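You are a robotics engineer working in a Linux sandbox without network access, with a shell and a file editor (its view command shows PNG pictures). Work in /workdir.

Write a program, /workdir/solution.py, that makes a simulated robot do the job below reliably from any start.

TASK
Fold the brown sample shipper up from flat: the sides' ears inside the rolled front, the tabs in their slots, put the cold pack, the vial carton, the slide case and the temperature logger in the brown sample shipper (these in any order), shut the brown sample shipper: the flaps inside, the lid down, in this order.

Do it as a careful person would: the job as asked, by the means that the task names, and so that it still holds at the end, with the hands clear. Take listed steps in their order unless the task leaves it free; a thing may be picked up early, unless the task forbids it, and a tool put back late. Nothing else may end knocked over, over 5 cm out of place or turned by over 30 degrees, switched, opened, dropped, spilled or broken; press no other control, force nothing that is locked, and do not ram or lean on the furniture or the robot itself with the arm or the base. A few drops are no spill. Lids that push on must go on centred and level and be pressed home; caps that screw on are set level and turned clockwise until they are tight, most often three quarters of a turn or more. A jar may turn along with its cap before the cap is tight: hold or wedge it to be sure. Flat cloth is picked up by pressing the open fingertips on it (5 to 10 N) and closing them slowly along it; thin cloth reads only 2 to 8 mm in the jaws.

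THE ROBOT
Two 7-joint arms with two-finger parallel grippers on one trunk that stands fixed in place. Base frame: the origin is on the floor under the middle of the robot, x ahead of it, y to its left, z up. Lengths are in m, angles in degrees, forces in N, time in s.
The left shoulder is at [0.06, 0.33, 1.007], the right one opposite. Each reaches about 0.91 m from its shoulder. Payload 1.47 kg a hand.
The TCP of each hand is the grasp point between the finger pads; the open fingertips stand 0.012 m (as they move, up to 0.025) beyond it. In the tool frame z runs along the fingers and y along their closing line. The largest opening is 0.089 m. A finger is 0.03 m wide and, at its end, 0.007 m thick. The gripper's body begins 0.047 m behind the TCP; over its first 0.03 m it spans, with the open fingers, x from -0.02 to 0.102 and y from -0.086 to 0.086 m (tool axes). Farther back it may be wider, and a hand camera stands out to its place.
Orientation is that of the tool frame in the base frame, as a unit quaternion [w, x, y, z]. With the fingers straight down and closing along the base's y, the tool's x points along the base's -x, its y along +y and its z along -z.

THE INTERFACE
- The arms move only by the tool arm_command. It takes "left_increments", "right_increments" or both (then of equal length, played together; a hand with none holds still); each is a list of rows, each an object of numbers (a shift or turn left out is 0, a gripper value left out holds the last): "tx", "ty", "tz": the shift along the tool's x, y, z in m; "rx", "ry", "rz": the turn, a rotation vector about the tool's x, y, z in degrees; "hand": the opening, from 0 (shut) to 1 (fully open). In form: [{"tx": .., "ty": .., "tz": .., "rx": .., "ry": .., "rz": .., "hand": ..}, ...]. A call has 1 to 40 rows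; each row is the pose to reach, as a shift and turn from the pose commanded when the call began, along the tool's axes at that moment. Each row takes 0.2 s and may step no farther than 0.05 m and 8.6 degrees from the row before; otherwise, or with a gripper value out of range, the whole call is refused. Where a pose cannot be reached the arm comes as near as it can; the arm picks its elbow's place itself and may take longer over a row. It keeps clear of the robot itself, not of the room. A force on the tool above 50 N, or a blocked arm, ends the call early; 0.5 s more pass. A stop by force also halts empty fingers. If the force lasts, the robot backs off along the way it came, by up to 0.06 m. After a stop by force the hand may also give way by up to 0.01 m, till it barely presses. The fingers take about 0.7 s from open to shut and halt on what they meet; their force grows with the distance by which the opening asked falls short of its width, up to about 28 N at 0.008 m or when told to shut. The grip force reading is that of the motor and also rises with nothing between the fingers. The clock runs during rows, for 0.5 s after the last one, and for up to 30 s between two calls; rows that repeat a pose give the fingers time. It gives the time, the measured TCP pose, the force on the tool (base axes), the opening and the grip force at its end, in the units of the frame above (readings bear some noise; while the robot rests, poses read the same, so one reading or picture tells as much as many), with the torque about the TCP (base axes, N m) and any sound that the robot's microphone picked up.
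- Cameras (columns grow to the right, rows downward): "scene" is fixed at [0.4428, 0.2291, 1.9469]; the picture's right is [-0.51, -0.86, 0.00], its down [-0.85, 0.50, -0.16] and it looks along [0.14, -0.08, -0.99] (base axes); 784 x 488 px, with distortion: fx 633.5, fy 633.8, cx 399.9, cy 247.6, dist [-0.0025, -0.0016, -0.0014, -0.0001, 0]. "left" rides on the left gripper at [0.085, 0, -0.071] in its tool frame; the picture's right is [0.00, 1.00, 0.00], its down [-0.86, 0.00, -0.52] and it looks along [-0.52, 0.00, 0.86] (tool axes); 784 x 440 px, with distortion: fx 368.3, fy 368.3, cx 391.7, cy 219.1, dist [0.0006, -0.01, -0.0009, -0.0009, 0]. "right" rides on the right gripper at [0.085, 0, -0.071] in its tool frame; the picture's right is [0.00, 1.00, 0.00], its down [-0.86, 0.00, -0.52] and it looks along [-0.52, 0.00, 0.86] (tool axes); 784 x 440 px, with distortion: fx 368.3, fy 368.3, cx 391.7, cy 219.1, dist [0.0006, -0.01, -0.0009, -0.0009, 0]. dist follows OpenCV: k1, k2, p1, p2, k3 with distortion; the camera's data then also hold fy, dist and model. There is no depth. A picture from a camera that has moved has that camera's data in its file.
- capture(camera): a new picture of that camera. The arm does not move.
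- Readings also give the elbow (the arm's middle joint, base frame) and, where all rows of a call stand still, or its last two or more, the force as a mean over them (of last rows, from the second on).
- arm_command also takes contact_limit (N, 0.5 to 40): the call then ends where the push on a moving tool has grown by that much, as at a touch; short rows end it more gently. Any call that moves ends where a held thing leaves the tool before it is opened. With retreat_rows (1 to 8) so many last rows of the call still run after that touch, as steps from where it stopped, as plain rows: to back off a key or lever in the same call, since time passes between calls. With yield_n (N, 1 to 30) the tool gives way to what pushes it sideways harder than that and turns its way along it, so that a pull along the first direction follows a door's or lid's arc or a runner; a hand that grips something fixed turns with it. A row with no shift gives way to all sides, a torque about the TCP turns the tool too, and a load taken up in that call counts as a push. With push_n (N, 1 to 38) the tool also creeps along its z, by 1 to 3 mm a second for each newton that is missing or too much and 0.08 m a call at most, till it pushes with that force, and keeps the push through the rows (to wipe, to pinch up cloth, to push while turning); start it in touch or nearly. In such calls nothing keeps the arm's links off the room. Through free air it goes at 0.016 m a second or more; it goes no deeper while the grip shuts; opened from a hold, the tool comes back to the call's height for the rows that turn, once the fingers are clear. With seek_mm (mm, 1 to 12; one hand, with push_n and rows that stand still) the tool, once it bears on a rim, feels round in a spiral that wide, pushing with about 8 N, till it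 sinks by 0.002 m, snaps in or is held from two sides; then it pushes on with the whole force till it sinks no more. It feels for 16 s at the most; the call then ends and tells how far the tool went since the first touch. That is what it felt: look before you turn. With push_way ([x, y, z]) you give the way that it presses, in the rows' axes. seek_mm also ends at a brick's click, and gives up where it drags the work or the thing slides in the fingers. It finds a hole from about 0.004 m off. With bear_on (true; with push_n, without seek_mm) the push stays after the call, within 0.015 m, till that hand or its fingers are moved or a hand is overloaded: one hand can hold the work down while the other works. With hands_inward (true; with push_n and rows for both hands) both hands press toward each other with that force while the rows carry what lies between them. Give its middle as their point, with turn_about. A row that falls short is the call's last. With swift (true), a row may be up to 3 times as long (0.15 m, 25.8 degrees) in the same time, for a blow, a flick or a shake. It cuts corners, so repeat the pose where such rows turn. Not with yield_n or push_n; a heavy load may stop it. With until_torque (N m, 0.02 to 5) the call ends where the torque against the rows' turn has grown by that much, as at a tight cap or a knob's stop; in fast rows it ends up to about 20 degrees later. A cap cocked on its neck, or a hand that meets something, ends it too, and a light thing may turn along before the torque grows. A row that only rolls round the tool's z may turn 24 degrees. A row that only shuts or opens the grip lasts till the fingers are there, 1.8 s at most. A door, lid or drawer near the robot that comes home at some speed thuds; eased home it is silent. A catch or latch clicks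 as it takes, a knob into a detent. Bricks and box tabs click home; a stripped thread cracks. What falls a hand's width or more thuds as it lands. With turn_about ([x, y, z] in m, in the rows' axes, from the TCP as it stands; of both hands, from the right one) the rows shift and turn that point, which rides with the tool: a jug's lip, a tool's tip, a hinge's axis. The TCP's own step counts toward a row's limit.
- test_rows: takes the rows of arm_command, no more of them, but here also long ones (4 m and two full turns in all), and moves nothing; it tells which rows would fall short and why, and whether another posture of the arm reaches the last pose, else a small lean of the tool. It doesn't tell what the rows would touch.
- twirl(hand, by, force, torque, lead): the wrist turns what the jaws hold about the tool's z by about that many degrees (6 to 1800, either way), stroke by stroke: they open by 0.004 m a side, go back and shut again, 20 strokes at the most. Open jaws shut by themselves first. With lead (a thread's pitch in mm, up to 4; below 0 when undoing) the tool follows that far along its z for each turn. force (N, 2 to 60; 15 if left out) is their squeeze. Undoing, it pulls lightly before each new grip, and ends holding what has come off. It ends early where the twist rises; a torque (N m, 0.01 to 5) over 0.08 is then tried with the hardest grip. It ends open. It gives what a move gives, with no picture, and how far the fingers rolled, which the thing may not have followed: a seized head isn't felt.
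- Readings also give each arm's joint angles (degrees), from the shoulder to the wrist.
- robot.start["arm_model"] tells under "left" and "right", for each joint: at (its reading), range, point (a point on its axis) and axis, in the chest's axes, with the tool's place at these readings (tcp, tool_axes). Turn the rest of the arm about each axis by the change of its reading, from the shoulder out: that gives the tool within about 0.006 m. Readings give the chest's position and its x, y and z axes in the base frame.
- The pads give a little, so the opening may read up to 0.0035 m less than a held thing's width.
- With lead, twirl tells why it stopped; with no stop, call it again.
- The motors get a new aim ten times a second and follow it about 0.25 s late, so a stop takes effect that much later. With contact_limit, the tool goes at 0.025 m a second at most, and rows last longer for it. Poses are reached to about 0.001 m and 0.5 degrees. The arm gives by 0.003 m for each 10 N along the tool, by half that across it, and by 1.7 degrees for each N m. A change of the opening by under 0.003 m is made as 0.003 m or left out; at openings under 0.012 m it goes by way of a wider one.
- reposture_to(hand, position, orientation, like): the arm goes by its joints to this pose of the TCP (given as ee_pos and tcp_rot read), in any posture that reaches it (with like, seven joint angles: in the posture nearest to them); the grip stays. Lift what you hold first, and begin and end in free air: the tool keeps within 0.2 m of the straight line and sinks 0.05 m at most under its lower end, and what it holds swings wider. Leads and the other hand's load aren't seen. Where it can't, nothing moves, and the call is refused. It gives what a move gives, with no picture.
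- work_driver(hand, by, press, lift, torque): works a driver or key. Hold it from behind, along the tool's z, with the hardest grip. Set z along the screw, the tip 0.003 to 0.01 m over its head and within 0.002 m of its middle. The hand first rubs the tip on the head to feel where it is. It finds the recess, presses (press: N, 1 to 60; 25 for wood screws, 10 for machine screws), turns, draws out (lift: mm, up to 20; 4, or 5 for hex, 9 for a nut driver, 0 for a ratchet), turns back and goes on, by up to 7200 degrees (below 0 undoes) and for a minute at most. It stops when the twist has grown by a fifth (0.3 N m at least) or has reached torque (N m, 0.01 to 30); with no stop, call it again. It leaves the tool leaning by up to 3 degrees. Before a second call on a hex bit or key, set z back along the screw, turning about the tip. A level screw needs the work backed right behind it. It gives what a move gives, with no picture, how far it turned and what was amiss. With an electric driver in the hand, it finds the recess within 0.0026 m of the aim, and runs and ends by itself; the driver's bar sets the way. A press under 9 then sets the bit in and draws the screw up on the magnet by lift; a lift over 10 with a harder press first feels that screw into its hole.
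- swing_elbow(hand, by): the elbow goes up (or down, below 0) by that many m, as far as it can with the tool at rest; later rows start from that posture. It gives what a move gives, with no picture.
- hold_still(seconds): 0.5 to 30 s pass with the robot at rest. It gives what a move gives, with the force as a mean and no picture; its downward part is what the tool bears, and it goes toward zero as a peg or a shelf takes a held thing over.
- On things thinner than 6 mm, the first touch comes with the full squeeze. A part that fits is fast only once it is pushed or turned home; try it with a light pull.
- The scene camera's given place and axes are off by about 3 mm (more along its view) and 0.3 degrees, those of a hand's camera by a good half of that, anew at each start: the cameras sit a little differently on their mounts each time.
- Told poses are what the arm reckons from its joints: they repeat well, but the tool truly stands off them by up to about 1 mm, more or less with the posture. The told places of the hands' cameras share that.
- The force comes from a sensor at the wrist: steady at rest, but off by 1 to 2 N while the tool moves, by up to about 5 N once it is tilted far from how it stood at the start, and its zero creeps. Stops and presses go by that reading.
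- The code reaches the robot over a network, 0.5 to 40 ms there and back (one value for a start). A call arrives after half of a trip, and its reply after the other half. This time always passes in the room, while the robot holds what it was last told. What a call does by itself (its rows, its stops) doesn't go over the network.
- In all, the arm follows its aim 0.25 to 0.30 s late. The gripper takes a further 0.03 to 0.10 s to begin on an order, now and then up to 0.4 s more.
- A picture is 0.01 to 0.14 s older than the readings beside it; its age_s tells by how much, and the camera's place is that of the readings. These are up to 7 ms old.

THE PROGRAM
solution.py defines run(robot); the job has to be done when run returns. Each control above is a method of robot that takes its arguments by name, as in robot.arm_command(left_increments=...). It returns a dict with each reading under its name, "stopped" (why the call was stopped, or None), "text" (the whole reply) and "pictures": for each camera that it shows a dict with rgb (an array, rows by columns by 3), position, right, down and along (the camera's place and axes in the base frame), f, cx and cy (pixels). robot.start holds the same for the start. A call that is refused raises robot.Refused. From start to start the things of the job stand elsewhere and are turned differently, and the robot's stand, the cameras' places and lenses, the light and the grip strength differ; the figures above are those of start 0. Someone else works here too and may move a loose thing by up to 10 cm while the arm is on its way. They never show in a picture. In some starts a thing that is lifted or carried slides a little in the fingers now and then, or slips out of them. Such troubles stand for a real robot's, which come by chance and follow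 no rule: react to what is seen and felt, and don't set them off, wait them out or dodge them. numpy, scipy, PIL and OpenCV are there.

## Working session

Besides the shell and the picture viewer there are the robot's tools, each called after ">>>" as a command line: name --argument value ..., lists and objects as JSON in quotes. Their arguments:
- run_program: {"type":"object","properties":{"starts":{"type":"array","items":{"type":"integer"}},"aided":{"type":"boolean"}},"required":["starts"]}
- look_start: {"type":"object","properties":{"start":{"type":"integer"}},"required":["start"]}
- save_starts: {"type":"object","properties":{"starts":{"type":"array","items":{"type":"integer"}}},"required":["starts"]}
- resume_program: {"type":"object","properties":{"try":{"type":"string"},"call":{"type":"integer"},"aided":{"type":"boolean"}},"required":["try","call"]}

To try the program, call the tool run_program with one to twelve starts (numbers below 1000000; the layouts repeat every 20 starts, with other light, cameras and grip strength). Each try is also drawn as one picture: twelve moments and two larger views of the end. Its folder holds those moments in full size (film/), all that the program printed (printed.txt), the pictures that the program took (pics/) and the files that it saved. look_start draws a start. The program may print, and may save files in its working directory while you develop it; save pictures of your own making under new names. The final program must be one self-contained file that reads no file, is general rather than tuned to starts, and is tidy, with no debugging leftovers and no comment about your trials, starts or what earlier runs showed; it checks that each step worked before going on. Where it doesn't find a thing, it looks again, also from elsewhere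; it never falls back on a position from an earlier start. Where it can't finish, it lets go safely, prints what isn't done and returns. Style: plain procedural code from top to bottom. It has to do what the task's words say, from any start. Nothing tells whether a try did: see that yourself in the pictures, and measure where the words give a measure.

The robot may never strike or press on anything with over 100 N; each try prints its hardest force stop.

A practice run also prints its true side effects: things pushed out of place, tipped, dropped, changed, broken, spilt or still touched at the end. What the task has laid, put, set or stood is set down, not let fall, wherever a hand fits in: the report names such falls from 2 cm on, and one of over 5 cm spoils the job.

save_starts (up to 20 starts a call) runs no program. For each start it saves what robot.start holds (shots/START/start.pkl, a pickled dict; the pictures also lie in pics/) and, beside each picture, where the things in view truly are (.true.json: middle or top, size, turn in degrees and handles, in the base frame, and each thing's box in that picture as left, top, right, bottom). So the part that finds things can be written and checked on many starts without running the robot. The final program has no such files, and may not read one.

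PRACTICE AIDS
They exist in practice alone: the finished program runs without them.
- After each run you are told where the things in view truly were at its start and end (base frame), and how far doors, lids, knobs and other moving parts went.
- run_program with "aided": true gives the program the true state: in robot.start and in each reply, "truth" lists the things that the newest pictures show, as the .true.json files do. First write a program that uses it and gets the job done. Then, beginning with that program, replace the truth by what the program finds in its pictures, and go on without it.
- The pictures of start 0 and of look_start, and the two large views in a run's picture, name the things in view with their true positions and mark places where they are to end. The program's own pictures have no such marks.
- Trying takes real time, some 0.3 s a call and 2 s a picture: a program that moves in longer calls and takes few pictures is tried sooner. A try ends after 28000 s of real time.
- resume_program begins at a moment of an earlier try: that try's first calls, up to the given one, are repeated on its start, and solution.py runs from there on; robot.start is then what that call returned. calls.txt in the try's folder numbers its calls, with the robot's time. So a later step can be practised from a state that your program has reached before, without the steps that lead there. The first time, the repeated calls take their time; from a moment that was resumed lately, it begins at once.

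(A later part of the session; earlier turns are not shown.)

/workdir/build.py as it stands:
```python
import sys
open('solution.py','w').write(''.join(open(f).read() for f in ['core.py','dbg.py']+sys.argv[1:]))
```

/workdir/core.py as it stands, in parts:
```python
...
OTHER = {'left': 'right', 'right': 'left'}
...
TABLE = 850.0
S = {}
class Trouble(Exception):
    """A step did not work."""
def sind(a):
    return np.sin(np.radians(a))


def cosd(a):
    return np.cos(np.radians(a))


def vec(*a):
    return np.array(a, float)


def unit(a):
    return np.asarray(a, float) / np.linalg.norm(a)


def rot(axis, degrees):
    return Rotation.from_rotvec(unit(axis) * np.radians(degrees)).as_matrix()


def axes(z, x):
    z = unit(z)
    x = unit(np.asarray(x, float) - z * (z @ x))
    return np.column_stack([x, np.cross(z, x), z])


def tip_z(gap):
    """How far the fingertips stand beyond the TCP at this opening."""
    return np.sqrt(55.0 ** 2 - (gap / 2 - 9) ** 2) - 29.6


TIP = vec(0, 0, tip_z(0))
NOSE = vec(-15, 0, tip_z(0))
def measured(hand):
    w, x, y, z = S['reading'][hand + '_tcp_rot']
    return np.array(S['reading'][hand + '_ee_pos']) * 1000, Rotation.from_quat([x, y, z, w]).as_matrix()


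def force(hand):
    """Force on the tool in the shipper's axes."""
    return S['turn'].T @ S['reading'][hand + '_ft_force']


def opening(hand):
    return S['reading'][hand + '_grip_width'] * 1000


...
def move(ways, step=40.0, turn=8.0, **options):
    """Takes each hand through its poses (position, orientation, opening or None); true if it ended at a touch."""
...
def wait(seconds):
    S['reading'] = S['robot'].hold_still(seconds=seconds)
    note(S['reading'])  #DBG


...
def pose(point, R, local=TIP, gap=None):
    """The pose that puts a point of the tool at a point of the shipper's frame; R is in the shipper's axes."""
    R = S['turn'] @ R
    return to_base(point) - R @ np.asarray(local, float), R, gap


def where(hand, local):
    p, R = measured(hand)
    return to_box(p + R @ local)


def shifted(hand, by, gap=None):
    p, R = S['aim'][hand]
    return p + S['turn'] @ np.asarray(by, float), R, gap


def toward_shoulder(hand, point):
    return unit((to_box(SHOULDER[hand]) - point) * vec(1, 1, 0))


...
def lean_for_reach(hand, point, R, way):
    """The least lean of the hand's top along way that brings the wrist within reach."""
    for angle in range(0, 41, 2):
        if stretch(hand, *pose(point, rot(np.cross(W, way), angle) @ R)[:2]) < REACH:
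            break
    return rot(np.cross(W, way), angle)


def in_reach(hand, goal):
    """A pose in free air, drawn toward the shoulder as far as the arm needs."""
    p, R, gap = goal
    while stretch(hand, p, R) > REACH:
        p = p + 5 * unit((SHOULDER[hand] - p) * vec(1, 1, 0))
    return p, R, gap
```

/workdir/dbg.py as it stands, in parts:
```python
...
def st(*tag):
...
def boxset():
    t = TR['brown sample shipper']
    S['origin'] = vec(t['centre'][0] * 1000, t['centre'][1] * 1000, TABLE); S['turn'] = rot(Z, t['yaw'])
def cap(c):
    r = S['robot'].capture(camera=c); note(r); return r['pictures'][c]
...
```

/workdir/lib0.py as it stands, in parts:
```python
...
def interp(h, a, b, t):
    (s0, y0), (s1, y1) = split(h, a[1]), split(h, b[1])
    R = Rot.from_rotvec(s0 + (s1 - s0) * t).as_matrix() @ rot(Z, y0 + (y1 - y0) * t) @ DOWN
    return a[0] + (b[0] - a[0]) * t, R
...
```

>>> run_program --starts '[19,0,13]' --aided true

```text
start 19: the program ran to its end; ended at 222 s after 132 calls; force stops 0; side effects: none; picture: runs/028_start19/film.png
truly, at the start (base frame, m): brown sample shipper middle [0.465, 0.198, 0.851], turned 0.0 degrees; cold pack middle [0.414, -0.04, 0.858], turned -74.0 degrees; brown sample shipper inside top [0.465, 0.2, 0.853], turned 0.0 degrees; vial carton middle [0.506, -0.083, 0.861], turned -88.0 degrees; slide case middle [0.571, -0.143, 0.858], turned -96.0 degrees; temperature logger middle [0.645, -0.132, 0.858], turned -81.0 degrees; brown sample shipper left side middle [0.366, 0.198, 0.851], turned to -0.0 degrees (shut 90.0, open 0.0); brown sample shipper inner wall middle [0.465, 0.033, 0.851], turned to 0.0 degrees (shut 90.0, open 0.0); brown sample shipper left front ear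 middle [0.366, 0.081, 0.851], turned to -0.0 degrees (shut 90.0, open 0.0); brown sample shipper wall top middle [0.465, 0.058, 0.851], turned to 0.0 degrees (shut 90.0, open 0.0); brown sample shipper left back ear middle [0.366, 0.312, 0.851], turned to 0.0 degrees (shut 90.0, open 0.0); brown sample shipper front wall middle [0.465, 0.084, 0.851], turned to -0.0 degrees (shut 90.0, open 0.0); brown sample shipper back wall middle [0.465, 0.313, 0.851], turned to -0.0 degrees (shut 90.0, open 0.0); brown sample shipper right side middle [0.564, 0.198, 0.851], turned to 0.0 degrees (shut 90.0, open 0.0); brown sample shipper right front ear middle [0.564, 0.082, 0.851], turned to -0.0 degrees (shut 90.0, open 0.0); brown sample shipper left lid wing middle [0.375, 0.424, 0.851], turned to 0.0 degrees (shut 90.0, open 0.0)
truly, at the end (base frame, m): brown sample shipper middle [0.473, 0.187, 0.851], turned 0.0 degrees; cold pack middle [0.414, -0.04, 0.858], turned -74.0 degrees; brown sample shipper inside top [0.473, 0.189, 0.853], turned 0.0 degrees; vial carton middle [0.506, -0.083, 0.861], turned -88.0 degrees; slide case middle [0.571, -0.143, 0.858], turned -96.0 degrees; temperature logger middle [0.645, -0.132, 0.858], turned -81.0 degrees; brown sample shipper inner wall middle [0.473, 0.086, 0.907], turned to 34.2 degrees (shut 90.0, open 0.0); brown sample shipper left back ear middle [0.415, 0.282, 0.878], turned to 73.8 degrees (shut 90.0, open 0.0); brown sample shipper right back ear middle [0.529, 0.283, 0.878], turned to 72.7 degrees (shut 90.0, open 0.0); brown sample shipper wall top middle [0.473, 0.068, 0.89], turned to 54.9 degrees (shut 90.0, open 0.0); brown sample shipper back wall middle [0.472, 0.301, 0.851], turned to 0.0 degrees (shut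 90.0, open 0.0); brown sample shipper left front ear middle [0.421, 0.098, 0.879], turned to 89.4 degrees (shut 90.0, open 0.0); brown sample shipper right front ear middle [0.526, 0.099, 0.879], turned to 89.4 degrees (shut 90.0, open 0.0); brown sample shipper front wall middle [0.473, 0.081, 0.869], turned to 50.6 degrees (shut 90.0, open 0.0); brown sample shipper left side middle [0.392, 0.186, 0.874], turned to 79.2 degrees (shut 90.0, open 0.0); brown sample shipper right side middle [0.554, 0.187, 0.874], turned to 78.7 degrees (shut 90.0, open 0.0)
truly, parts that move: brown sample shipper left side turns from 90 (shut) to 0 (open) degrees: -0 at the start, -0.1 to 137.6 on the way, 79.2 at the end; brown sample shipper inner wall turns from 90 (shut) to 0 (open) degrees: 0 at the start, 0 to 63.4 on the way, 34.2 at the end; brown sample shipper left front ear turns from 90 (shut) to 0 (open) degrees: -0 at the start, -6.5 to 159.7 on the way, 89.4 at the end; brown sample shipper wall top turns from 90 (shut) to 0 (open) degrees: 0 at the start, 0 to 98.1 on the way, 54.9 at the end; brown sample shipper left back ear turns from 90 (shut) to 0 (open) degrees: 0 at the start, -6.5 to 162.4 on the way, 73.8 at the end; brown sample shipper front wall turns from 90 (shut) to 0 (open) degrees: -0 at the start, -0.1 to 90.7 on the way, 50.6 at the end; brown sample shipper back wall turns from 90 (shut) to 0 (open) degrees: -0 at the start, -0 to 0.8 on the way, 0 at the end; brown sample shipper right side turns from 90 (shut) to 0 (open) degrees: 0 at the start, 0 to 136.6 on the way, 78.7 at the end

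start 0: the program ran to its end; ended at 87 s after 60 calls; force stops 0; side effects: vial A2 is still touched; vial A3 is still touched; shipper is still touched; picture: runs/028_start0/film.png
truly, at the start (base frame, m): brown sample shipper middle [0.583, 0.273, 0.851], turned 0.0 degrees; cold pack middle [0.534, -0.124, 0.858], turned -85.0 degrees; brown sample shipper inside top [0.583, 0.274, 0.853], turned 0.0 degrees; vial carton middle [0.564, -0.013, 0.861], turned 33.0 degrees; slide case middle [0.628, -0.052, 0.858], turned -91.0 degrees; temperature logger middle [0.73, -0.019, 0.858], turned -74.0 degrees; brown sample shipper left front ear middle [0.483, 0.156, 0.851], turned to -0.0 degrees (shut 90.0, open 0.0); brown sample shipper left side middle [0.483, 0.273, 0.851], turned to 0.0 degrees (shut 90.0, open 0.0); thumb nut middle [0.501, -0.403, 0.876], turned -90.0 degrees; brown sample shipper left back ear middle [0.484, 0.387, 0.851], turned to 0.0 degrees (shut 90.0, open 0.0); brown sample shipper front wall middle [0.582, 0.158, 0.851], turned to -0.0 degrees (shut 90.0, open 0.0); brown sample shipper wall top middle [0.582, 0.132, 0.851], turned to 0.0 degrees (shut 90.0, open 0.0); brown sample shipper inner wall middle [0.581, 0.107, 0.851], turned to 0.0 degrees (shut 90.0, open 0.0); purple vial middle [0.501, -0.445, 0.876], turned -90.0 degrees; thumb nut middle [0.585, -0.403, 0.876], turned -90.0 degrees; red vial middle [0.543, -0.445, 0.876], turned -90.0 degrees
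truly, at the end (base frame, m): brown sample shipper middle [0.598, 0.273, 0.851], turned -1.0 degrees; cold pack middle [0.534, -0.124, 0.858], turned -85.0 degrees; brown sample shipper inside top [0.598, 0.275, 0.853], turned -1.0 degrees; vial carton middle [0.564, -0.013, 0.861], turned 33.0 degrees; slide case middle [0.628, -0.052, 0.858], turned -91.0 degrees; temperature logger middle [0.73, -0.019, 0.858], turned -74.0 degrees; brown sample shipper right side middle [0.697, 0.271, 0.852], turned to 0.6 degrees (shut 90.0, open 0.0); brown sample shipper left side middle [0.513, 0.275, 0.873], turned to 70.3 degrees (shut 90.0, open 0.0); glass vial middle [0.803, 0.268, 0.943], turned -76.0 degrees; glass vial middle [0.804, 0.252, 0.943], turned -83.0 degrees; brown sample shipper front wall middle [0.595, 0.159, 0.852], turned to 0.1 degrees (shut 90.0, open 0.0); glass vial middle [0.808, 0.22, 0.944], turned -57.0 degrees; brown sample shipper left back ear middle [0.539, 0.361, 0.881], turned to 93.8 degrees (shut 90.0, open 0.0); brown sample shipper left front ear middle [0.51, 0.158, 0.873], turned to -1.0 degrees (shut 90.0, open 0.0); glass vial middle [0.809, 0.204, 0.944], turned -70.0 degrees; glass vial middle [0.823, 0.286, 0.944], turned -102.0 degrees
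truly, parts that move: brown sample shipper left front ear turns from 90 (shut) to 0 (open) degrees: -0 at the start, -3.5 to -0 on the way, -1 at the end; brown sample shipper left side turns from 90 (shut) to 0 (open) degrees: 0 at the start, 0 to 136.1 on the way, 70.3 at the end; brown sample shipper left back ear turns from 90 (shut) to 0 (open) degrees: 0 at the start, -3.4 to 164.6 on the way, 93.8 at the end; brown sample shipper front wall turns from 90 (shut) to 0 (open) degrees: -0 at the start, -0 to 0.1 on the way, 0.1 at the end; brown sample shipper wall top turns from 90 (shut) to 0 (open) degrees: 0 at the start, 0 to 0 on the way, -0 at the end; brown sample shipper inner wall turns from 90 (shut) to 0 (open) degrees: 0 at the start, 0 to 0 on the way, -0 at the end; brown sample shipper back wall turns from 90 (shut) to 0 (open) degrees: -0 at the start, -0 to 0.3 on the way, 0.1 at the end; brown sample shipper left lid wing turns from 90 (shut) to 0 (open) degrees: 0 at the start, 0 to 0 on the way, 0 at the end
FAIL the card slides

start 13: the program ran to its end; ended at 190 s after 122 calls; force stops 0; side effects: shipper front is still touched; shipper inner is still touched; shipper right back ear is still touched; picture: runs/028_start13/film.png
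truly, at the start (base frame, m): brown sample shipper middle [0.384, 0.196, 0.851], turned -15.0 degrees; cold pack middle [0.33, -0.074, 0.858], turned -94.0 degrees; brown sample shipper inside top [0.384, 0.197, 0.853], turned -15.0 degrees; vial carton middle [0.413, -0.09, 0.861], turned 83.0 degrees; slide case middle [0.478, -0.104, 0.858], turned -74.0 degrees; temperature logger middle [0.54, -0.138, 0.858], turned -92.0 degrees; brown sample shipper right side middle [0.48, 0.169, 0.851], turned to 0.0 degrees (shut 90.0, open 0.0); brown sample shipper back wall middle [0.414, 0.306, 0.851], turned to -0.0 degrees (shut 90.0, open 0.0); brown sample shipper right back ear middle [0.509, 0.279, 0.851], turned to 0.0 degrees (shut 90.0, open 0.0); brown sample shipper front wall middle [0.354, 0.085, 0.851], turned to -0.0 degrees (shut 90.0, open 0.0); brown sample shipper left side middle [0.288, 0.222, 0.851], turned to 0.0 degrees (shut 90.0, open 0.0); brown sample shipper right front ear middle [0.449, 0.057, 0.851], turned to -0.0 degrees (shut 90.0, open 0.0); brown sample shipper wall top middle [0.347, 0.06, 0.851], turned to 0.0 degrees (shut 90.0, open 0.0); glass vial middle [0.67, 0.186, 0.943], turned -99.0 degrees; glass vial middle [0.67, 0.202, 0.943], turned -86.0 degrees; glass vial middle [0.67, 0.17, 0.943], turned -62.0 degrees
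truly, at the end (base frame, m): brown sample shipper middle [0.39, 0.198, 0.851], turned -17.0 degrees; cold pack middle [0.33, -0.074, 0.858], turned -94.0 degrees; brown sample shipper inside top [0.39, 0.2, 0.853], turned -17.0 degrees; vial carton middle [0.413, -0.09, 0.861], turned 83.0 degrees; slide case middle [0.478, -0.104, 0.858], turned -74.0 degrees; temperature logger middle [0.54, -0.138, 0.858], turned -92.0 degrees; brown sample shipper wall top middle [0.364, 0.112, 0.896], turned to 97.7 degrees (shut 90.0, open 0.0); brown sample shipper inner wall middle [0.368, 0.126, 0.876], turned to 55.4 degrees (shut 90.0, open 0.0); brown sample shipper front wall middle [0.363, 0.11, 0.874], turned to 88.5 degrees (shut 90.0, open 0.0); brown sample shipper right front ear middle [0.41, 0.1, 0.873], turned to 89.6 degrees (shut 90.0, open 0.0); brown sample shipper back wall middle [0.422, 0.308, 0.851], turned to 0.0 degrees (shut 90.0, open 0.0); brown sample shipper right back ear middle [0.463, 0.267, 0.873], turned to 92.1 degrees (shut 90.0, open 0.0); brown sample shipper left back ear middle [0.327, 0.335, 0.855], turned to 0.2 degrees (shut 90.0, open 0.0); brown sample shipper left front ear middle [0.262, 0.114, 0.855], turned to -0.0 degrees (shut 90.0, open 0.0); brown sample shipper right side middle [0.462, 0.176, 0.874], turned to 91.7 degrees (shut 90.0, open 0.0); brown sample shipper left side middle [0.295, 0.226, 0.855], turned to 9.3 degrees (shut 90.0, open 0.0)
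truly, parts that move: brown sample shipper right side turns from 90 (shut) to 0 (open) degrees: 0 at the start, 0 to 137.1 on the way, 91.7 at the end; brown sample shipper back wall turns from 90 (shut) to 0 (open) degrees: -0 at the start, -0 to 0.1 on the way, 0 at the end; brown sample shipper right back ear turns from 90 (shut) to 0 (open) degrees: 0 at the start, -5.4 to 162.2 on the way, 92.1 at the end; brown sample shipper front wall turns from 90 (shut) to 0 (open) degrees: -0 at the start, -0.1 to 90.7 on the way, 88.5 at the end; brown sample shipper left side turns from 90 (shut) to 0 (open) degrees: 0 at the start, 0 to 25.4 on the way, 9.3 at the end; brown sample shipper right front ear turns from 90 (shut) to 0 (open) degrees: -0 at the start, -5.5 to 160.9 on the way, 89.6 at the end; brown sample shipper wall top turns from 90 (shut) to 0 (open) degrees: 0 at the start, 0 to 97.8 on the way, 97.7 at the end; brown sample shipper left back ear turns from 90 (shut) to 0 (open) degrees: 0 at the start, 0 to 0.2 on the way, 0.2 at the end
FAIL stopped in row 3 (right hand): the held thing left the tool; the commanded pose is now the measured one
```

```bash
cd /workdir && cut -c1-200 runs/028_start19/log.txt | grep -v -E ' (lift [0-9]|curl|in|45) ' | head -72
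```

```text
  9.5 hold L(-0 -1 0) R(-2 -1 23) 
 14.4 push 43.5 -3.1 44.5 -3.7 -3.1 L(-0 -0 0) R(4 3 21) 
 15.6 push 38.5 -2.8 44.3 -3.8 -3.1 L(-11 -0 2) R(5 3 20) 
 16.8 push 34.8 -1.6 43.5 -3.9 -3.1 L(-18 -1 3) R(10 3 19) 
 18.8 lift 13 4.1 L(-16 -0 -1) R(10 3 20) LS=10 | (2 -1) 0.0 
 19.8 lift 22 11.2 L(-16 0 -1) R(10 2 19) LS=19 | (3 -1) 0.0 
 20.8 lift 31 18.9 L(-17 0 3) R(10 2 19) LS=30 | (4 -1) 0.0 
 24.7 free L(-0 -0 -0) R(3 -3 22) LS=12 | (4 -1) 0.0 
 30.1 max -26.94587102663405 25.4414094522283 L(-5 -0 7) R(4 -2 22) LS=137 LFe=-4 LBe=-4 | (4 -1) -1.0 
 36.2 rest L(-0 -0 0) R(4 -2 22) LS=79 LFe=-1 LBe=-1 | (4 -1) -1.0 
 40.6 ear L(-0 0 1) R(3 -2 22) LS=72 LBe=162
 45.9 ear rest L(-1 -1 0) R(4 -2 22) LBe=92
 58.8 hold L(-1 -0 0) R(-2 -2 26) 
 63.9 push 43.5 -0.2 44.8 -0.2 -0.2 L(7 -2 0) R(-7 -5 27) 
 65.1 push 38.5 -0.6 44.5 2.2 -0.2 L(16 -1 -0) R(-12 -8 29) RS=3
 66.8 lift 13 9.8 L(17 -1 -1) R(-12 -7 29) RS=13
 67.8 lift 22 16.7 L(16 -0 -0) R(-13 -7 29) RS=22
 68.8 lift 31 23.8 L(14 -0 2) R(-13 -7 29) RS=32
 73.5 free L(-0 -1 0) R(-8 -5 27) RS=13
 78.9 max -25.478445467278213 27.251563185459645 L(5 -1 4) R(-8 -4 27) RS=136 RFe=-2 RBe=-2 | (-0 2) 1.0 
 85.8 rest L(-0 -1 0) R(-7 -3 26) RS=78 | (-0 2) 1.0 
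 90.3 ear L(-1 -0 1) R(-6 -1 26) RS=72 RBe=161
 95.7 ear rest L(0 -0 -0) R(-5 -1 25) RBe=91
109.4 hold L(-10 1 26) R(0 0 0) 
114.2 ear L(-7 1 24) R(0 -0 -0) RFe=161
119.5 ear rest L(-6 0 23) R(0 0 -0) RFe=92 | (2 0) 0.0 
127.2 ear L(-5 0 22) R(1 -0 0) LFe=160 | (2 0) 0.0 
133.3 ear rest L(-5 0 22) R(0 -0 -0) LFe=91 | (2 0) 0.0 
138.0 push 48 -0.0 49.5 0.1 -0.0 L(-8 5 25) R(-0 -3 0) 
139.2 push 43.0 -0.4 49.6 0.1 -0.0 L(-6 8 23) R(-3 -11 4) 
140.4 push 40.6 0.5 49.3 -0.1 -0.0 L(-5 11 23) R(-4 -15 5) 
141.2 push 39.7 2.2 49.3 0.0 -0.0 L(-4 11 24) R(-2 -15 2) 
143.1 lift 13 11.2 L(-4 12 24) R(-2 -16 1) FW=2 WT=5 IW=5
144.1 lift 22 19.4 L(-4 12 23) R(-1 -16 3) FW=0 WT=12 IW=12
145.1 lift 31 28.6 L(-3 11 23) R(-2 -14 6) WT=17 IW=21
149.6 free L(3 3 19) R(0 -0 0) WT=4 IW=7
162.4 free L(1 3 20) R(0 0 -1) FW=32 WT=22 IW=11
171.9 sq 48 88.8 L(-0 0 4) R(0 0 -0) 
178.8 sq 42.5 75.5 L(-0 0 4) R(0 0 -0) LS=82 RS=82
184.6 sq 40 69.1 L(-1 0 4) R(0 0 -0) LS=87 RS=86
190.4 sq 38 65.60000000000001 L(-0 0 4) R(0 -0 -0) LS=90 RS=88
191.2 sq L(-2 0 7) R(0 0 -0) LS=92 RS=91
197.2 B 40 25 -137 64 L(-1 -0 6) R(1 -2 3) FW=37 WT=29 IW=15
198.5 B 55 32 -112 73 L(-1 -0 6) R(1 -1 0) FW=53 WT=33 IW=18
199.7 B 70 38 -89 73 L(-1 -0 6) R(0 -2 2) FW=68 WT=37
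200.7 B 84 42 -70 69 L(-1 -0 6) R(-0 -0 3) FW=83
201.8 B 89 54 -61 60 L(-1 -0 5) R(-1 -2 6) FW=91 WT=43 IW=20
203.3 B 90 68 -57 52 L(-0 0 5) R(1 -3 4) LBe=97 RBe=96 WT=57 IW=23 | (1 5) 0.0 
204.1 B 90 80 -57 44 L(-0 -0 5) R(1 -2 5) WT=67 IW=26 | (1 5) 0.0 
204.9 B 90 90 -58 37 L(-0 -0 5) R(0 -2 7) WT=70 IW=36 | (1 5) 0.0 
205.9 C 27 36.5 L(-0 -0 5) R(1 -0 6) IW=39 | (1 5) 0.0 
206.9 C 24 32.800000000000004 L(-0 -0 5) R(1 0 4) WT=91 IW=37 | (1 5) 0.0 
207.8 C 21 28.5 L(-0 -0 6) R(1 1 4) FW=89 WT=98 IW=43 | (1 5) 0.0 
209.1 g 22 21.1 1.5 L(-1 -0 6) R(0 2 4) IW=57 | (1 5) 0.0 
210.3 g 17 19.5 7.6 L(-1 -1 6) R(1 3 3) RFe=90 LBe=95 RBe=94 IW=60 | (1 3) 0.0 
211.4 g 13 19.2 20.9 L(-0 -1 6) R(1 2 4) LBe=92 RBe=92 WT=96 IW=63 | (0 2) 0.0 
212.6 g 9 19.2 20.7 L(-1 -1 5) R(1 3 2) LBe=89 RBe=89
213.8 g 0 18.9 21.0 L(-1 -0 5) R(0 2 5) LBe=78 RBe=78 | (0 -9) 0.0 
215.7 open L(-0 -0 5) R(-0 1 2) WT=92 IW=50 | (0 -10) 0.0 
216.8 up L(-1 -0 5) R(0 0 -1) LFe=89 LBe=74 RBe=73 FW=51 WT=55 IW=34 | (1 -13) 0.0 1
222.1 free L(-0 -0 0) R(0 0 0) LS=79 RS=79 | (1 -13) 0.0 
222.1 end L(-0 -0 0) R(0 0 0) LS=79? RS=79? LFe=89? RFe=89? LBe=74? RBe=73? FW=51? WT=55? IW=34? BW=0? LID=0? LW=0? RW=0? | (1 -13) 0.0 
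```

```bash
cd /workdir && cut -c1-160 runs/028_start0/log.txt | head -40; echo; cut -c1-160 runs/028_start13/log.txt | head -16
```

```text
  9.7 hold L(-0 -0 -0) R(1 2 18) 
 16.1 push 43.5 0.2 45.1 0.2 0.2 L(-4 2 2) R(6 3 17) 
 17.2 push 38.5 0.7 45.0 0.1 0.2 L(-15 2 7) R(8 4 16) 
 18.4 push 36.8 3.1 45.1 0.1 0.2 L(-16 1 1) R(10 2 17) 
 19.3 lift 6 4.0 L(-14 1 -2) R(10 2 17) LS=5
 20.2 lift 13 8.7 L(-16 1 -2) R(10 2 17) LS=11
 21.2 lift 22 15.7 L(-16 1 -1) R(10 2 17) LS=20
 22.1 lift 31 26.4 L(-0 0 -0) R(6 -1 19) LS=4 | (3 -1) -1.0 
 26.3 push 43.5 0.1 44.6 0.2 0.1 L(-0 -0 0) R(5 -2 19)  | (2 -1) -1.0 
 27.4 push 38.5 -0.4 41.3 0.1 0.1 L(-6 -0 4) R(5 -1 19)  | (2 -1) -1.0 
 28.6 push 33.5 0.9 41.1 0.0 0.1 L(-16 1 5) R(6 -1 18)  | (2 -1) -1.0 
 29.3 push 31.8 2.7 40.6 -0.1 0.1 L(-17 0 3) R(7 -0 18)  | (3 -1) -1.0 
 30.1 push 30.6 3.8 39.2 0.4 0.1 L(-16 1 0) R(8 0 18)  | (5 -2) -1.0 
 30.8 push 28.8 3.2 37.4 0.3 0.1 L(-15 0 1) R(8 0 18)  | (6 -2) -1.0 
 31.6 push 26.6 2.8 37.0 0.4 0.1 L(-20 1 6) R(10 1 17)  | (7 -2) -1.0 
 32.3 push 26.6 4.4 36.5 0.7 0.1 L(-18 0 1) R(10 1 18)  | (7 -2) -1.0 
 33.4 lift 6 4.5 L(-16 1 1) R(10 0 17) LS=9 | (8 -2) -1.0 
 34.3 lift 13 10.4 L(-14 1 0) R(8 -1 18) LS=16 | (10 -2) -1.0 
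 35.2 lift 22 16.9 L(-17 1 1) R(9 0 18) LS=26 | (11 -2) -1.0 
 36.2 lift 31 24.8 L(-16 2 5) R(9 -0 18) LS=37 | (11 -2) -1.0 
 40.0 free L(-0 0 -0) R(0 -5 19) LS=16 | (11 -2) -1.0 
 41.4 in L(-2 -1 -0) R(0 -5 19)  | (11 -2) -1.0 
 42.7 45 L(-4 0 -2) R(0 -5 19) LS=38 | (11 -2) -1.0 
 45.2 max -27.995218185396993 25.971409302031702 L(-4 -0 7) R(2 -4 19) LS=135 | (11 -2) -1.0 
 51.3 rest L(0 -0 0) R(2 -4 19) LS=78 | (11 -2) -1.0 
 55.8 ear L(0 -0 0) R(2 -4 19) LS=70 LBe=165
 61.0 ear rest L(-0 0 -1) R(2 -4 18) LBe=94
 75.0 hold L(0 -0 0) R(-0 1 19) 
 82.3 push 43.5 20.0 46.3 27.9 20.0 L(7 -1 8) R(-7 -4 22) 
 83.5 push 38.5 18.0 42.8 28.2 20.0 L(8 -1 9) R(-8 -3 21)  | (2 0) 0.0 
 84.6 push 33.5 16.0 38.8 27.9 20.0 L(8 -1 11) R(-7 -2 20)  | (2 1) 0.0 
 85.7 push 28.5 14.0 34.5 27.7 20.0 L(10 -2 12) R(-7 -2 20)  | (2 1) 0.0 
 86.7 push 24.1 12.0 32.1 27.2 20.0 L(9 -1 14) R(-8 -4 21)  | (4 1) 0.0 
FAIL the card slides [('left_ee_pos', [0.7163, 0.2583, 0.9025]), ('left_joint angles', [159.2, -47.5, -136.1, 70.6, -32.7, 71.5, 21.1]), ('right_ee_pos', [0.572
 86.7 end L(9 -1 14) R(-8 -4 21) LS=70? RS=1? LFe=-1? RFe=0? LBe=94? RBe=0? FW=0? WT=0? IW=0? BW=0? LID=0? LW=0? | (4 1) 0.0 

  9.7 hold L(-0 -0 -0) R(-1 -4 24) 
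 14.5 push 43.5 -2.7 50.5 -2.6 -2.7 L(-20 -2 9) R(3 1 22) 
 15.8 push 43.5 0.3 50.6 -2.7 -2.7 L(-16 -3 2) R(7 -0 22)  | (-3 -1) 0.0 
 16.8 lift 6 2.5 L(-7 -1 0) R(7 -0 21) LS=3 | (-2 -1) 0.0 
 17.7 lift 13 6.7 L(-13 -2 -1) R(9 2 21) LS=8 | (-2 -1) -1.0 
 18.6 lift 22 11.5 L(-17 0 -1) R(10 2 20) LS=14
 19.6 lift 31 19.1 L(-17 1 2) R(10 2 20) LS=25
 23.3 free L(-0 -0 0) R(3 -3 23) LS=8
 24.7 in L(-0 -0 0) R(3 -1 23) 
 26.0 45 L(-0 -0 0) R(3 -2 23) 
 28.6 max -28.34550066615283 22.411649206552397 L(-0 -0 0) R(3 -2 23) 
 34.8 rest L(-0 -0 0) R(3 -2 23) 
 39.1 ear L(-0 -0 0) R(3 -2 23) 
 44.4 ear rest L(-0 0 0) R(3 -1 23) 
 56.7 hold L(-0 -0 0) R(-0 -4 26) 
 61.7 push 43.5 -0.5 44.6 -0.4 -0.5 L(4 -0 1) R(-5 -5 27) 
```

View /workdir/runs/028_start0/film/11_87s.png

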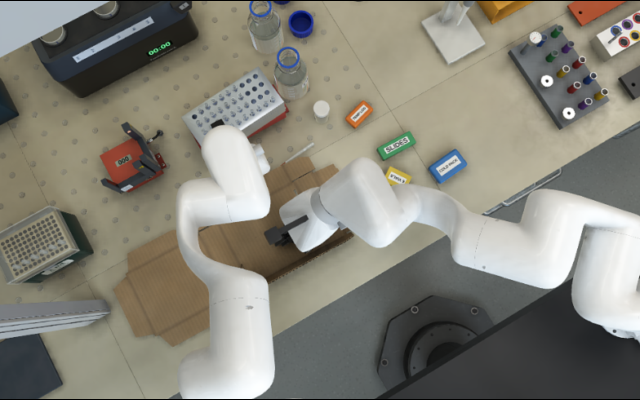

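```bash
cd /workdir
cat > fold.py <<'E'


def press(hand, way, newtons, zero):
    """Bears down along way until the tool feels that much from below."""
    for _ in range(6):
        missing = newtons - (force(hand)[2] - zero)
        if missing < 1.5:
            return
        move({hand: shifted(hand, way * min(0.5 * missing + 0.5, 8))}, step=4)


def hold(hand, u, v, away, lean, newtons, high=130):
    """Presses the shipper on the table with the shut fingertips, the hand leaning along away."""
    R = axes(-W * cosd(lean) - unit(away) * sind(lean), -unit(away))
    move({hand: [in_reach(hand, pose((u, v, high), R, NOSE, 0)), pose((u, v, 8), R, NOSE)]})
    zero = force(hand)[2]
    if not move({hand: pose((u, v, -3), R, NOSE)}, contact_limit=3):
        raise Trouble('the holding hand met nothing')
    press(hand, -W + 0.25 * toward_shoulder(hand, vec(u, v, 0)), newtons, zero)
    st('hold')  #DBG


def let_go(hand, up=60):
    p, R = measured(hand)
    move({hand: (p + 3 * Z, R, None)}, step=8)
    move({hand: in_reach(hand, (p + up * Z, R, None))})


def edge_pose(panel, d, w):
    """The shut hand with its narrow face d out from a panel's crease and its tip w above the table."""
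    return pose(panel['hinge'] + panel['out'] * d + W * w, panel['R'], panel['nose'], 0)


def edge_place(hand, panel):
    p = where(hand, panel['nose']) - panel['hinge']
    return p @ panel['out'], p[2]


def flat_panel(u, v, out, width, R=None):
    """A panel that lies flat, with the hand's orientation and the corner of the fingertips that meets its edge."""
    R = axes(-W, out) if R is None else R
    nose = TIP + vec(-15 * np.sign(R[:, 0] @ out), -5 * np.sign(np.round(R[2, 1], 2)), 0)
    return {'hinge': vec(u, v, 0), 'out': out, 'width': width, 'R': R, 'nose': nose}


def lift_edge(hand, panel, newtons=17):
    """Presses on a flat panel's edge and carries it up until the crease keeps a bend."""
    holder, out, width = OTHER[hand], panel['out'], panel['width']
    for attempt in range(4):
        move({hand: [edge_pose(panel, width + 7, 30), edge_pose(panel, width + 7, 4)]})
        zero = force(hand)
        move({hand: edge_pose(panel, width + 7, -2)}, step=3)
        floor = edge_place(hand, panel)[1] if force(hand)[2] - zero[2] > 1 else 0.0
        floor = panel['floor'] = max(floor, -0.8)
        move({hand: edge_pose(panel, width + 7, floor)})
        d, w, push, braced = width - 1, floor, 0, 0
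        for _ in range(8):
            brace = max(0, min(12, 3 + 0.6 * push) - braced)
            braced += brace
            move({hand: edge_pose(panel, d, w), holder: shifted(holder, out * brace)}, step=2.5)
            felt, (edge, high) = force(hand) - zero, edge_place(hand, panel)
            push = felt @ out
            st('push', round(d, 1), round(w, 1), round(edge, 1), round(high, 1), round(floor, 1))  #DBG
            if (push > newtons - 2 and felt[2] < 4) or edge < width - 12:
                break
            d -= np.clip((newtons + 1 - push) * 0.5, 0, 5)
            w += np.clip(floor - high + 0.4 * (felt[2] - 1), -2, 3)
        w += floor - high
        for a in (6, 13, 22, 31):
            move({hand: edge_pose(panel, d - width * (1 - cosd(a)), w + width * sind(a))}, step=4)
            push = (force(hand) - zero) @ out
            st('lift', a, round(edge_place(hand, panel)[1], 1))  #DBG
            if push < 3:
                break
            edge, high = edge_place(hand, panel)
            edge += width - np.sqrt(width ** 2 - (high - floor) ** 2)
            d -= np.clip((np.interp(a, [10, 22], [newtons, newtons - 5]) - push) * 0.5, -2, 3)
        else:
            wait(1.5)
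        panel['hinge'] = panel['hinge'] + out * (edge - width)
        move({hand: edge_pose(panel, width + 9, 25), holder: shifted(holder, out * -0.6 * braced)})
        if push >= 3:
            return
    raise Trouble('a panel slips off the finger')


def crease(hand, panel, angle, dwell, aside):
    """Raises a flat panel by its edge and folds it over by angle, while the other hand holds the card."""
    width = panel['width']

    def arc(a):
        s, c, push = sind(a), cosd(a), np.interp(a, [20, 60], [6, 3])
        if a <= 90:
            return edge_pose(panel, width * c + 1.5 * s - push, 1.5 + width * s - 1.5 * c - np.interp(a, [50, 85], [7, 10]))
        r = width - 9
        return edge_pose(panel, r * c + (1.5 - push) * s, 1.5 + r * s - (1.5 - push) * c)

    move({hand: in_reach(hand, edge_pose(panel, width + 7, 70))})
    for attempt in range(3):
        lift_edge(hand, panel)
        panel['hinge'] = panel['hinge'] + aside
        move({hand: [edge_pose(panel, width + 9, 17), edge_pose(panel, width + 8, max(panel['floor'], 0) + 1)]})
        st('free')  #DBG
        zero = force(hand)
        move({hand: arc(10)}, step=4)
        st('in')  #DBG
        move({hand: [arc(a) for a in (18, 27, 36, 45)]})
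        st('45')  #DBG
        if (force(hand) - zero) @ panel['out'] > 2:
            break
        panel['hinge'] = panel['hinge'] - aside
        move({hand: edge_pose(panel, width + 9, 35)})
    else:
        raise Trouble('a panel does not come up')
    move({hand: [arc(a) for a in np.linspace(45, angle, 11)[1:]]})
    st('max', np.array(edge_place(hand, panel)))  #DBG
    wait(dwell)
    move({hand: [arc(120), arc(95), edge_pose(panel, width * 0.5, width + 2), edge_pose(panel, width * 0.5, 90)]})
    st('rest')  #DBG


def bend_ear(hand, su, sv, camera):
    """Swings an ear of a raised side in and far past its place, so that it rests square."""
    up, inward, along = vec(su * sind(12), 0, cosd(12)), vec(-su * cosd(12), 0, sind(12)), sv * V
    root = vec(su * 76.5, sv * 88.3, 1.5) + 13 * up
    R = axes(-W, camera)
    R = lean_for_reach(hand, root + vec(su * 30, sv * 25, 40), R, toward_shoulder(hand, root)) @ R
    outline = np.array([(x, y * side, z) for x in (-15, 15) for side in (-1, 1) for y, z in ((5, 0), (12, -7), (13, -18))]) @ R.T

    def arc(a, r=33, high=0):
        normal = inward * cosd(a) - along * sind(a)
        return pose(root + r * (along * cosd(a) + inward * sind(a)) - normal * (1.5 + max(outline @ normal)) + W * (high + max(0, -5 - min(outline[:, 2]))), R, TIP, 0)

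    move({hand: [in_reach(hand, arc(-20, 38, 80)), arc(-20, 38, 45), arc(-20, 38, 4)]})
    move({hand: [arc(a) for a in (0, 20, 40, 60, 80, 100, 115, 130, 145, 157, 168)]})
    st('ear')  #DBG
    wait(3)
    move({hand: [arc(140), arc(110), arc(75), arc(65, 38), arc(65, 38, 70)]})
    st('ear rest')  #DBG


def chain(a, b, c, s):
    """The point (v, w) on the inner wall's outside, s from its crease, at these angles of the front's creases."""
    v = -91.5 - 45 * cosd(a) - 6.8 * cosd(a + b) - s * cosd(a + b + c) - 1.5 * sind(a + b + c)
    w = 1.5 + 45 * sind(a) + 6.8 * sind(a + b) + s * sind(a + b + c) - 1.5 * cosd(a + b + c)
    return v, w


def curl_front(u):
    """Lifts the front's end off the table and curls it up, so that its three creases keep a bend."""
    panel = flat_panel(u, -136.5, -V, 49 if abs(u) < 9 else 51.5)

    def nose(v, w):
        return edge_pose(panel, -136.5 - v, w)

    move({'right': in_reach('right', edge_pose(panel, 57, 70))})
    lift_edge('right', panel, 15)
    move({'right': edge_pose(panel, panel['width'] + 6, panel['floor'] + 0.5)})
    st('free')  #DBG
    for a, b, c, s, push, low in ((3, 10, 7, 42, 4, 10), (12, 18, 18, 42, 4, 10), (24, 24, 20, 42, 3, 10), (36, 30, 20, 32, 2, 0), (48, 34, 20, 32, 2, 0), (60, 36, 20, 32, 2, 0), (68, 36, 20, 32, 2, 0)):
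        v, w = chain(a, b, c, s)
        move({'right': nose(v + push, w - low)}, step=10)
        st('curl', a, b)  #DBG
    wait(3)
    move({'right': [nose(-135, 72), nose(-175, 70), in_reach('right', nose(-175, 110))]})
    st('free')  #DBG


def square_sides():
    """Draws both sides upright with the left fingers on the back ears, and holds the shipper down by them."""
    R = axes(-W, V)

    def tips(w, gap):
        return pose((0, 87, w), R, (0, 0, tip_z(gap)), gap)

    move({'left': [tips(110, 89), tips(57, 89)]})
    zero = force('left')[2]
    for w, gap in ((50, 89), (47, 82), (44, 75), (41, 69), (38, 63)):
        move({'left': tips(w, gap)})
        st('sq', w, opening('left'))  #DBG
    press('left', -W, 12, zero)
    st('sq')  #DBG


def roll_front():
    """Stands the front wall up, rolls the inner wall over the ears and pinches the tabs into their slots."""
    tilt = lean_for_reach('right', vec(0, -73, 20), axes(-W, U), -U)
    corner = -15 if tilt[2, 2] < 0.999 else 0

    def finger(v, w, lean, gap):
        R = rot(U, lean) @ tilt @ axes(-W, U)
        return pose((0, v, w), R, (corner, -gap / 2, tip_z(gap)), gap)

    move({'right': [in_reach('right', finger(-195, 100, 30, 0)), finger(-185, 45, 30, 0)]})
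    for a, b, c, gap in ((40, 25, 12, 0), (55, 32, 18, 0), (70, 38, 20, 0), (84, 42, 20, 14), (89, 54, 20, 28), (90, 68, 20, 40)):
        v, w = chain(a, b, c, 30)
        move({'right': finger(v - np.interp(b, [42, 68], [5, 0]), w, np.interp(b, [40, 88], [30, 22]), gap)}, step=8)
        st('B', a, b, round(v), round(w))  #DBG
    for c, s, lean in ((26, 32, 22), (40, 31, 18), (54, 29.5, 12), (68, 28, 6), (80, 26.5, 0), (91, 25, 0), (98, 24, 0)):
        v, w = chain(90, 76, c, s)
        move({'right': finger(v, w, lean, (v + 93.5) / cosd(lean))}, step=5, turn=4)
        st('C', c, opening('right'), S['reading']['right_gripper_force'])  #DBG
        if force('right')[2] > 18:
            raise Trouble('the inner wall jams')
    p, R, gap = finger(-88.1, 24, 0, 0)
    move({'right': (p, R, None)})
    move({'right': (p, R, 0)})
    st('g', opening('right'), S['reading']['right_gripper_force'])  #DBG
    for _ in range(3):
        move({'right': shifted('right', -2 * W)})
        st('down', opening('right'))  #DBG
    cap('right')  #DBG
    move({'right': shifted('right', (0, 0, 0), 36)})
    st('open')  #DBG
    let_go('right', 100)
    st('up')  #DBG
E
cat > j1.py <<'E'
def air(hand, *goals):
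    move({hand: [in_reach(hand, pose(point, axes(-W, camera), gap=0)) for point, camera in goals]})
def job():
    air('left', ((-130, 60, 200), -U))
    hold('right', 25, -15, -V, 40, 27); boxset()
    crease('left', flat_panel(-76.5, -10, -U, 44.5), 142, 4, 30 * V); boxset()
    bend_ear('left', -1, 1, -U)
    air('left', ((-50, 170, 130), -U), ((110, 150, 130), -U))
    let_go('right', 20); boxset()
    hold('right', -30, -35, -V, 40, 27, high=20); boxset()
    crease('left', flat_panel(76.5, -15, U, 44.5, rot(U, -30) @ axes(-W, -U)), 142, 4, 25 * V); boxset()
    bend_ear('left', 1, 1, -U)
    air('left', ((0, 150, 170), -V))
    let_go('right', 100)
    air('right', ((40, -200, 160), -V)); boxset()
    hold('left', 0, 35, V, 30, 24); boxset()
    bend_ear('right', 1, -1, -V)
    air('right', ((0, -170, 130), -V))
    bend_ear('right', -1, -1, -V); boxset()
    curl_front(0); boxset()
    let_go('left', 110); boxset()
    square_sides(); boxset()
    roll_front()
    let_go('left'); wait(3); st('free')
E
python3 build.py fold.py j1.py
```

```text
(no output)
```

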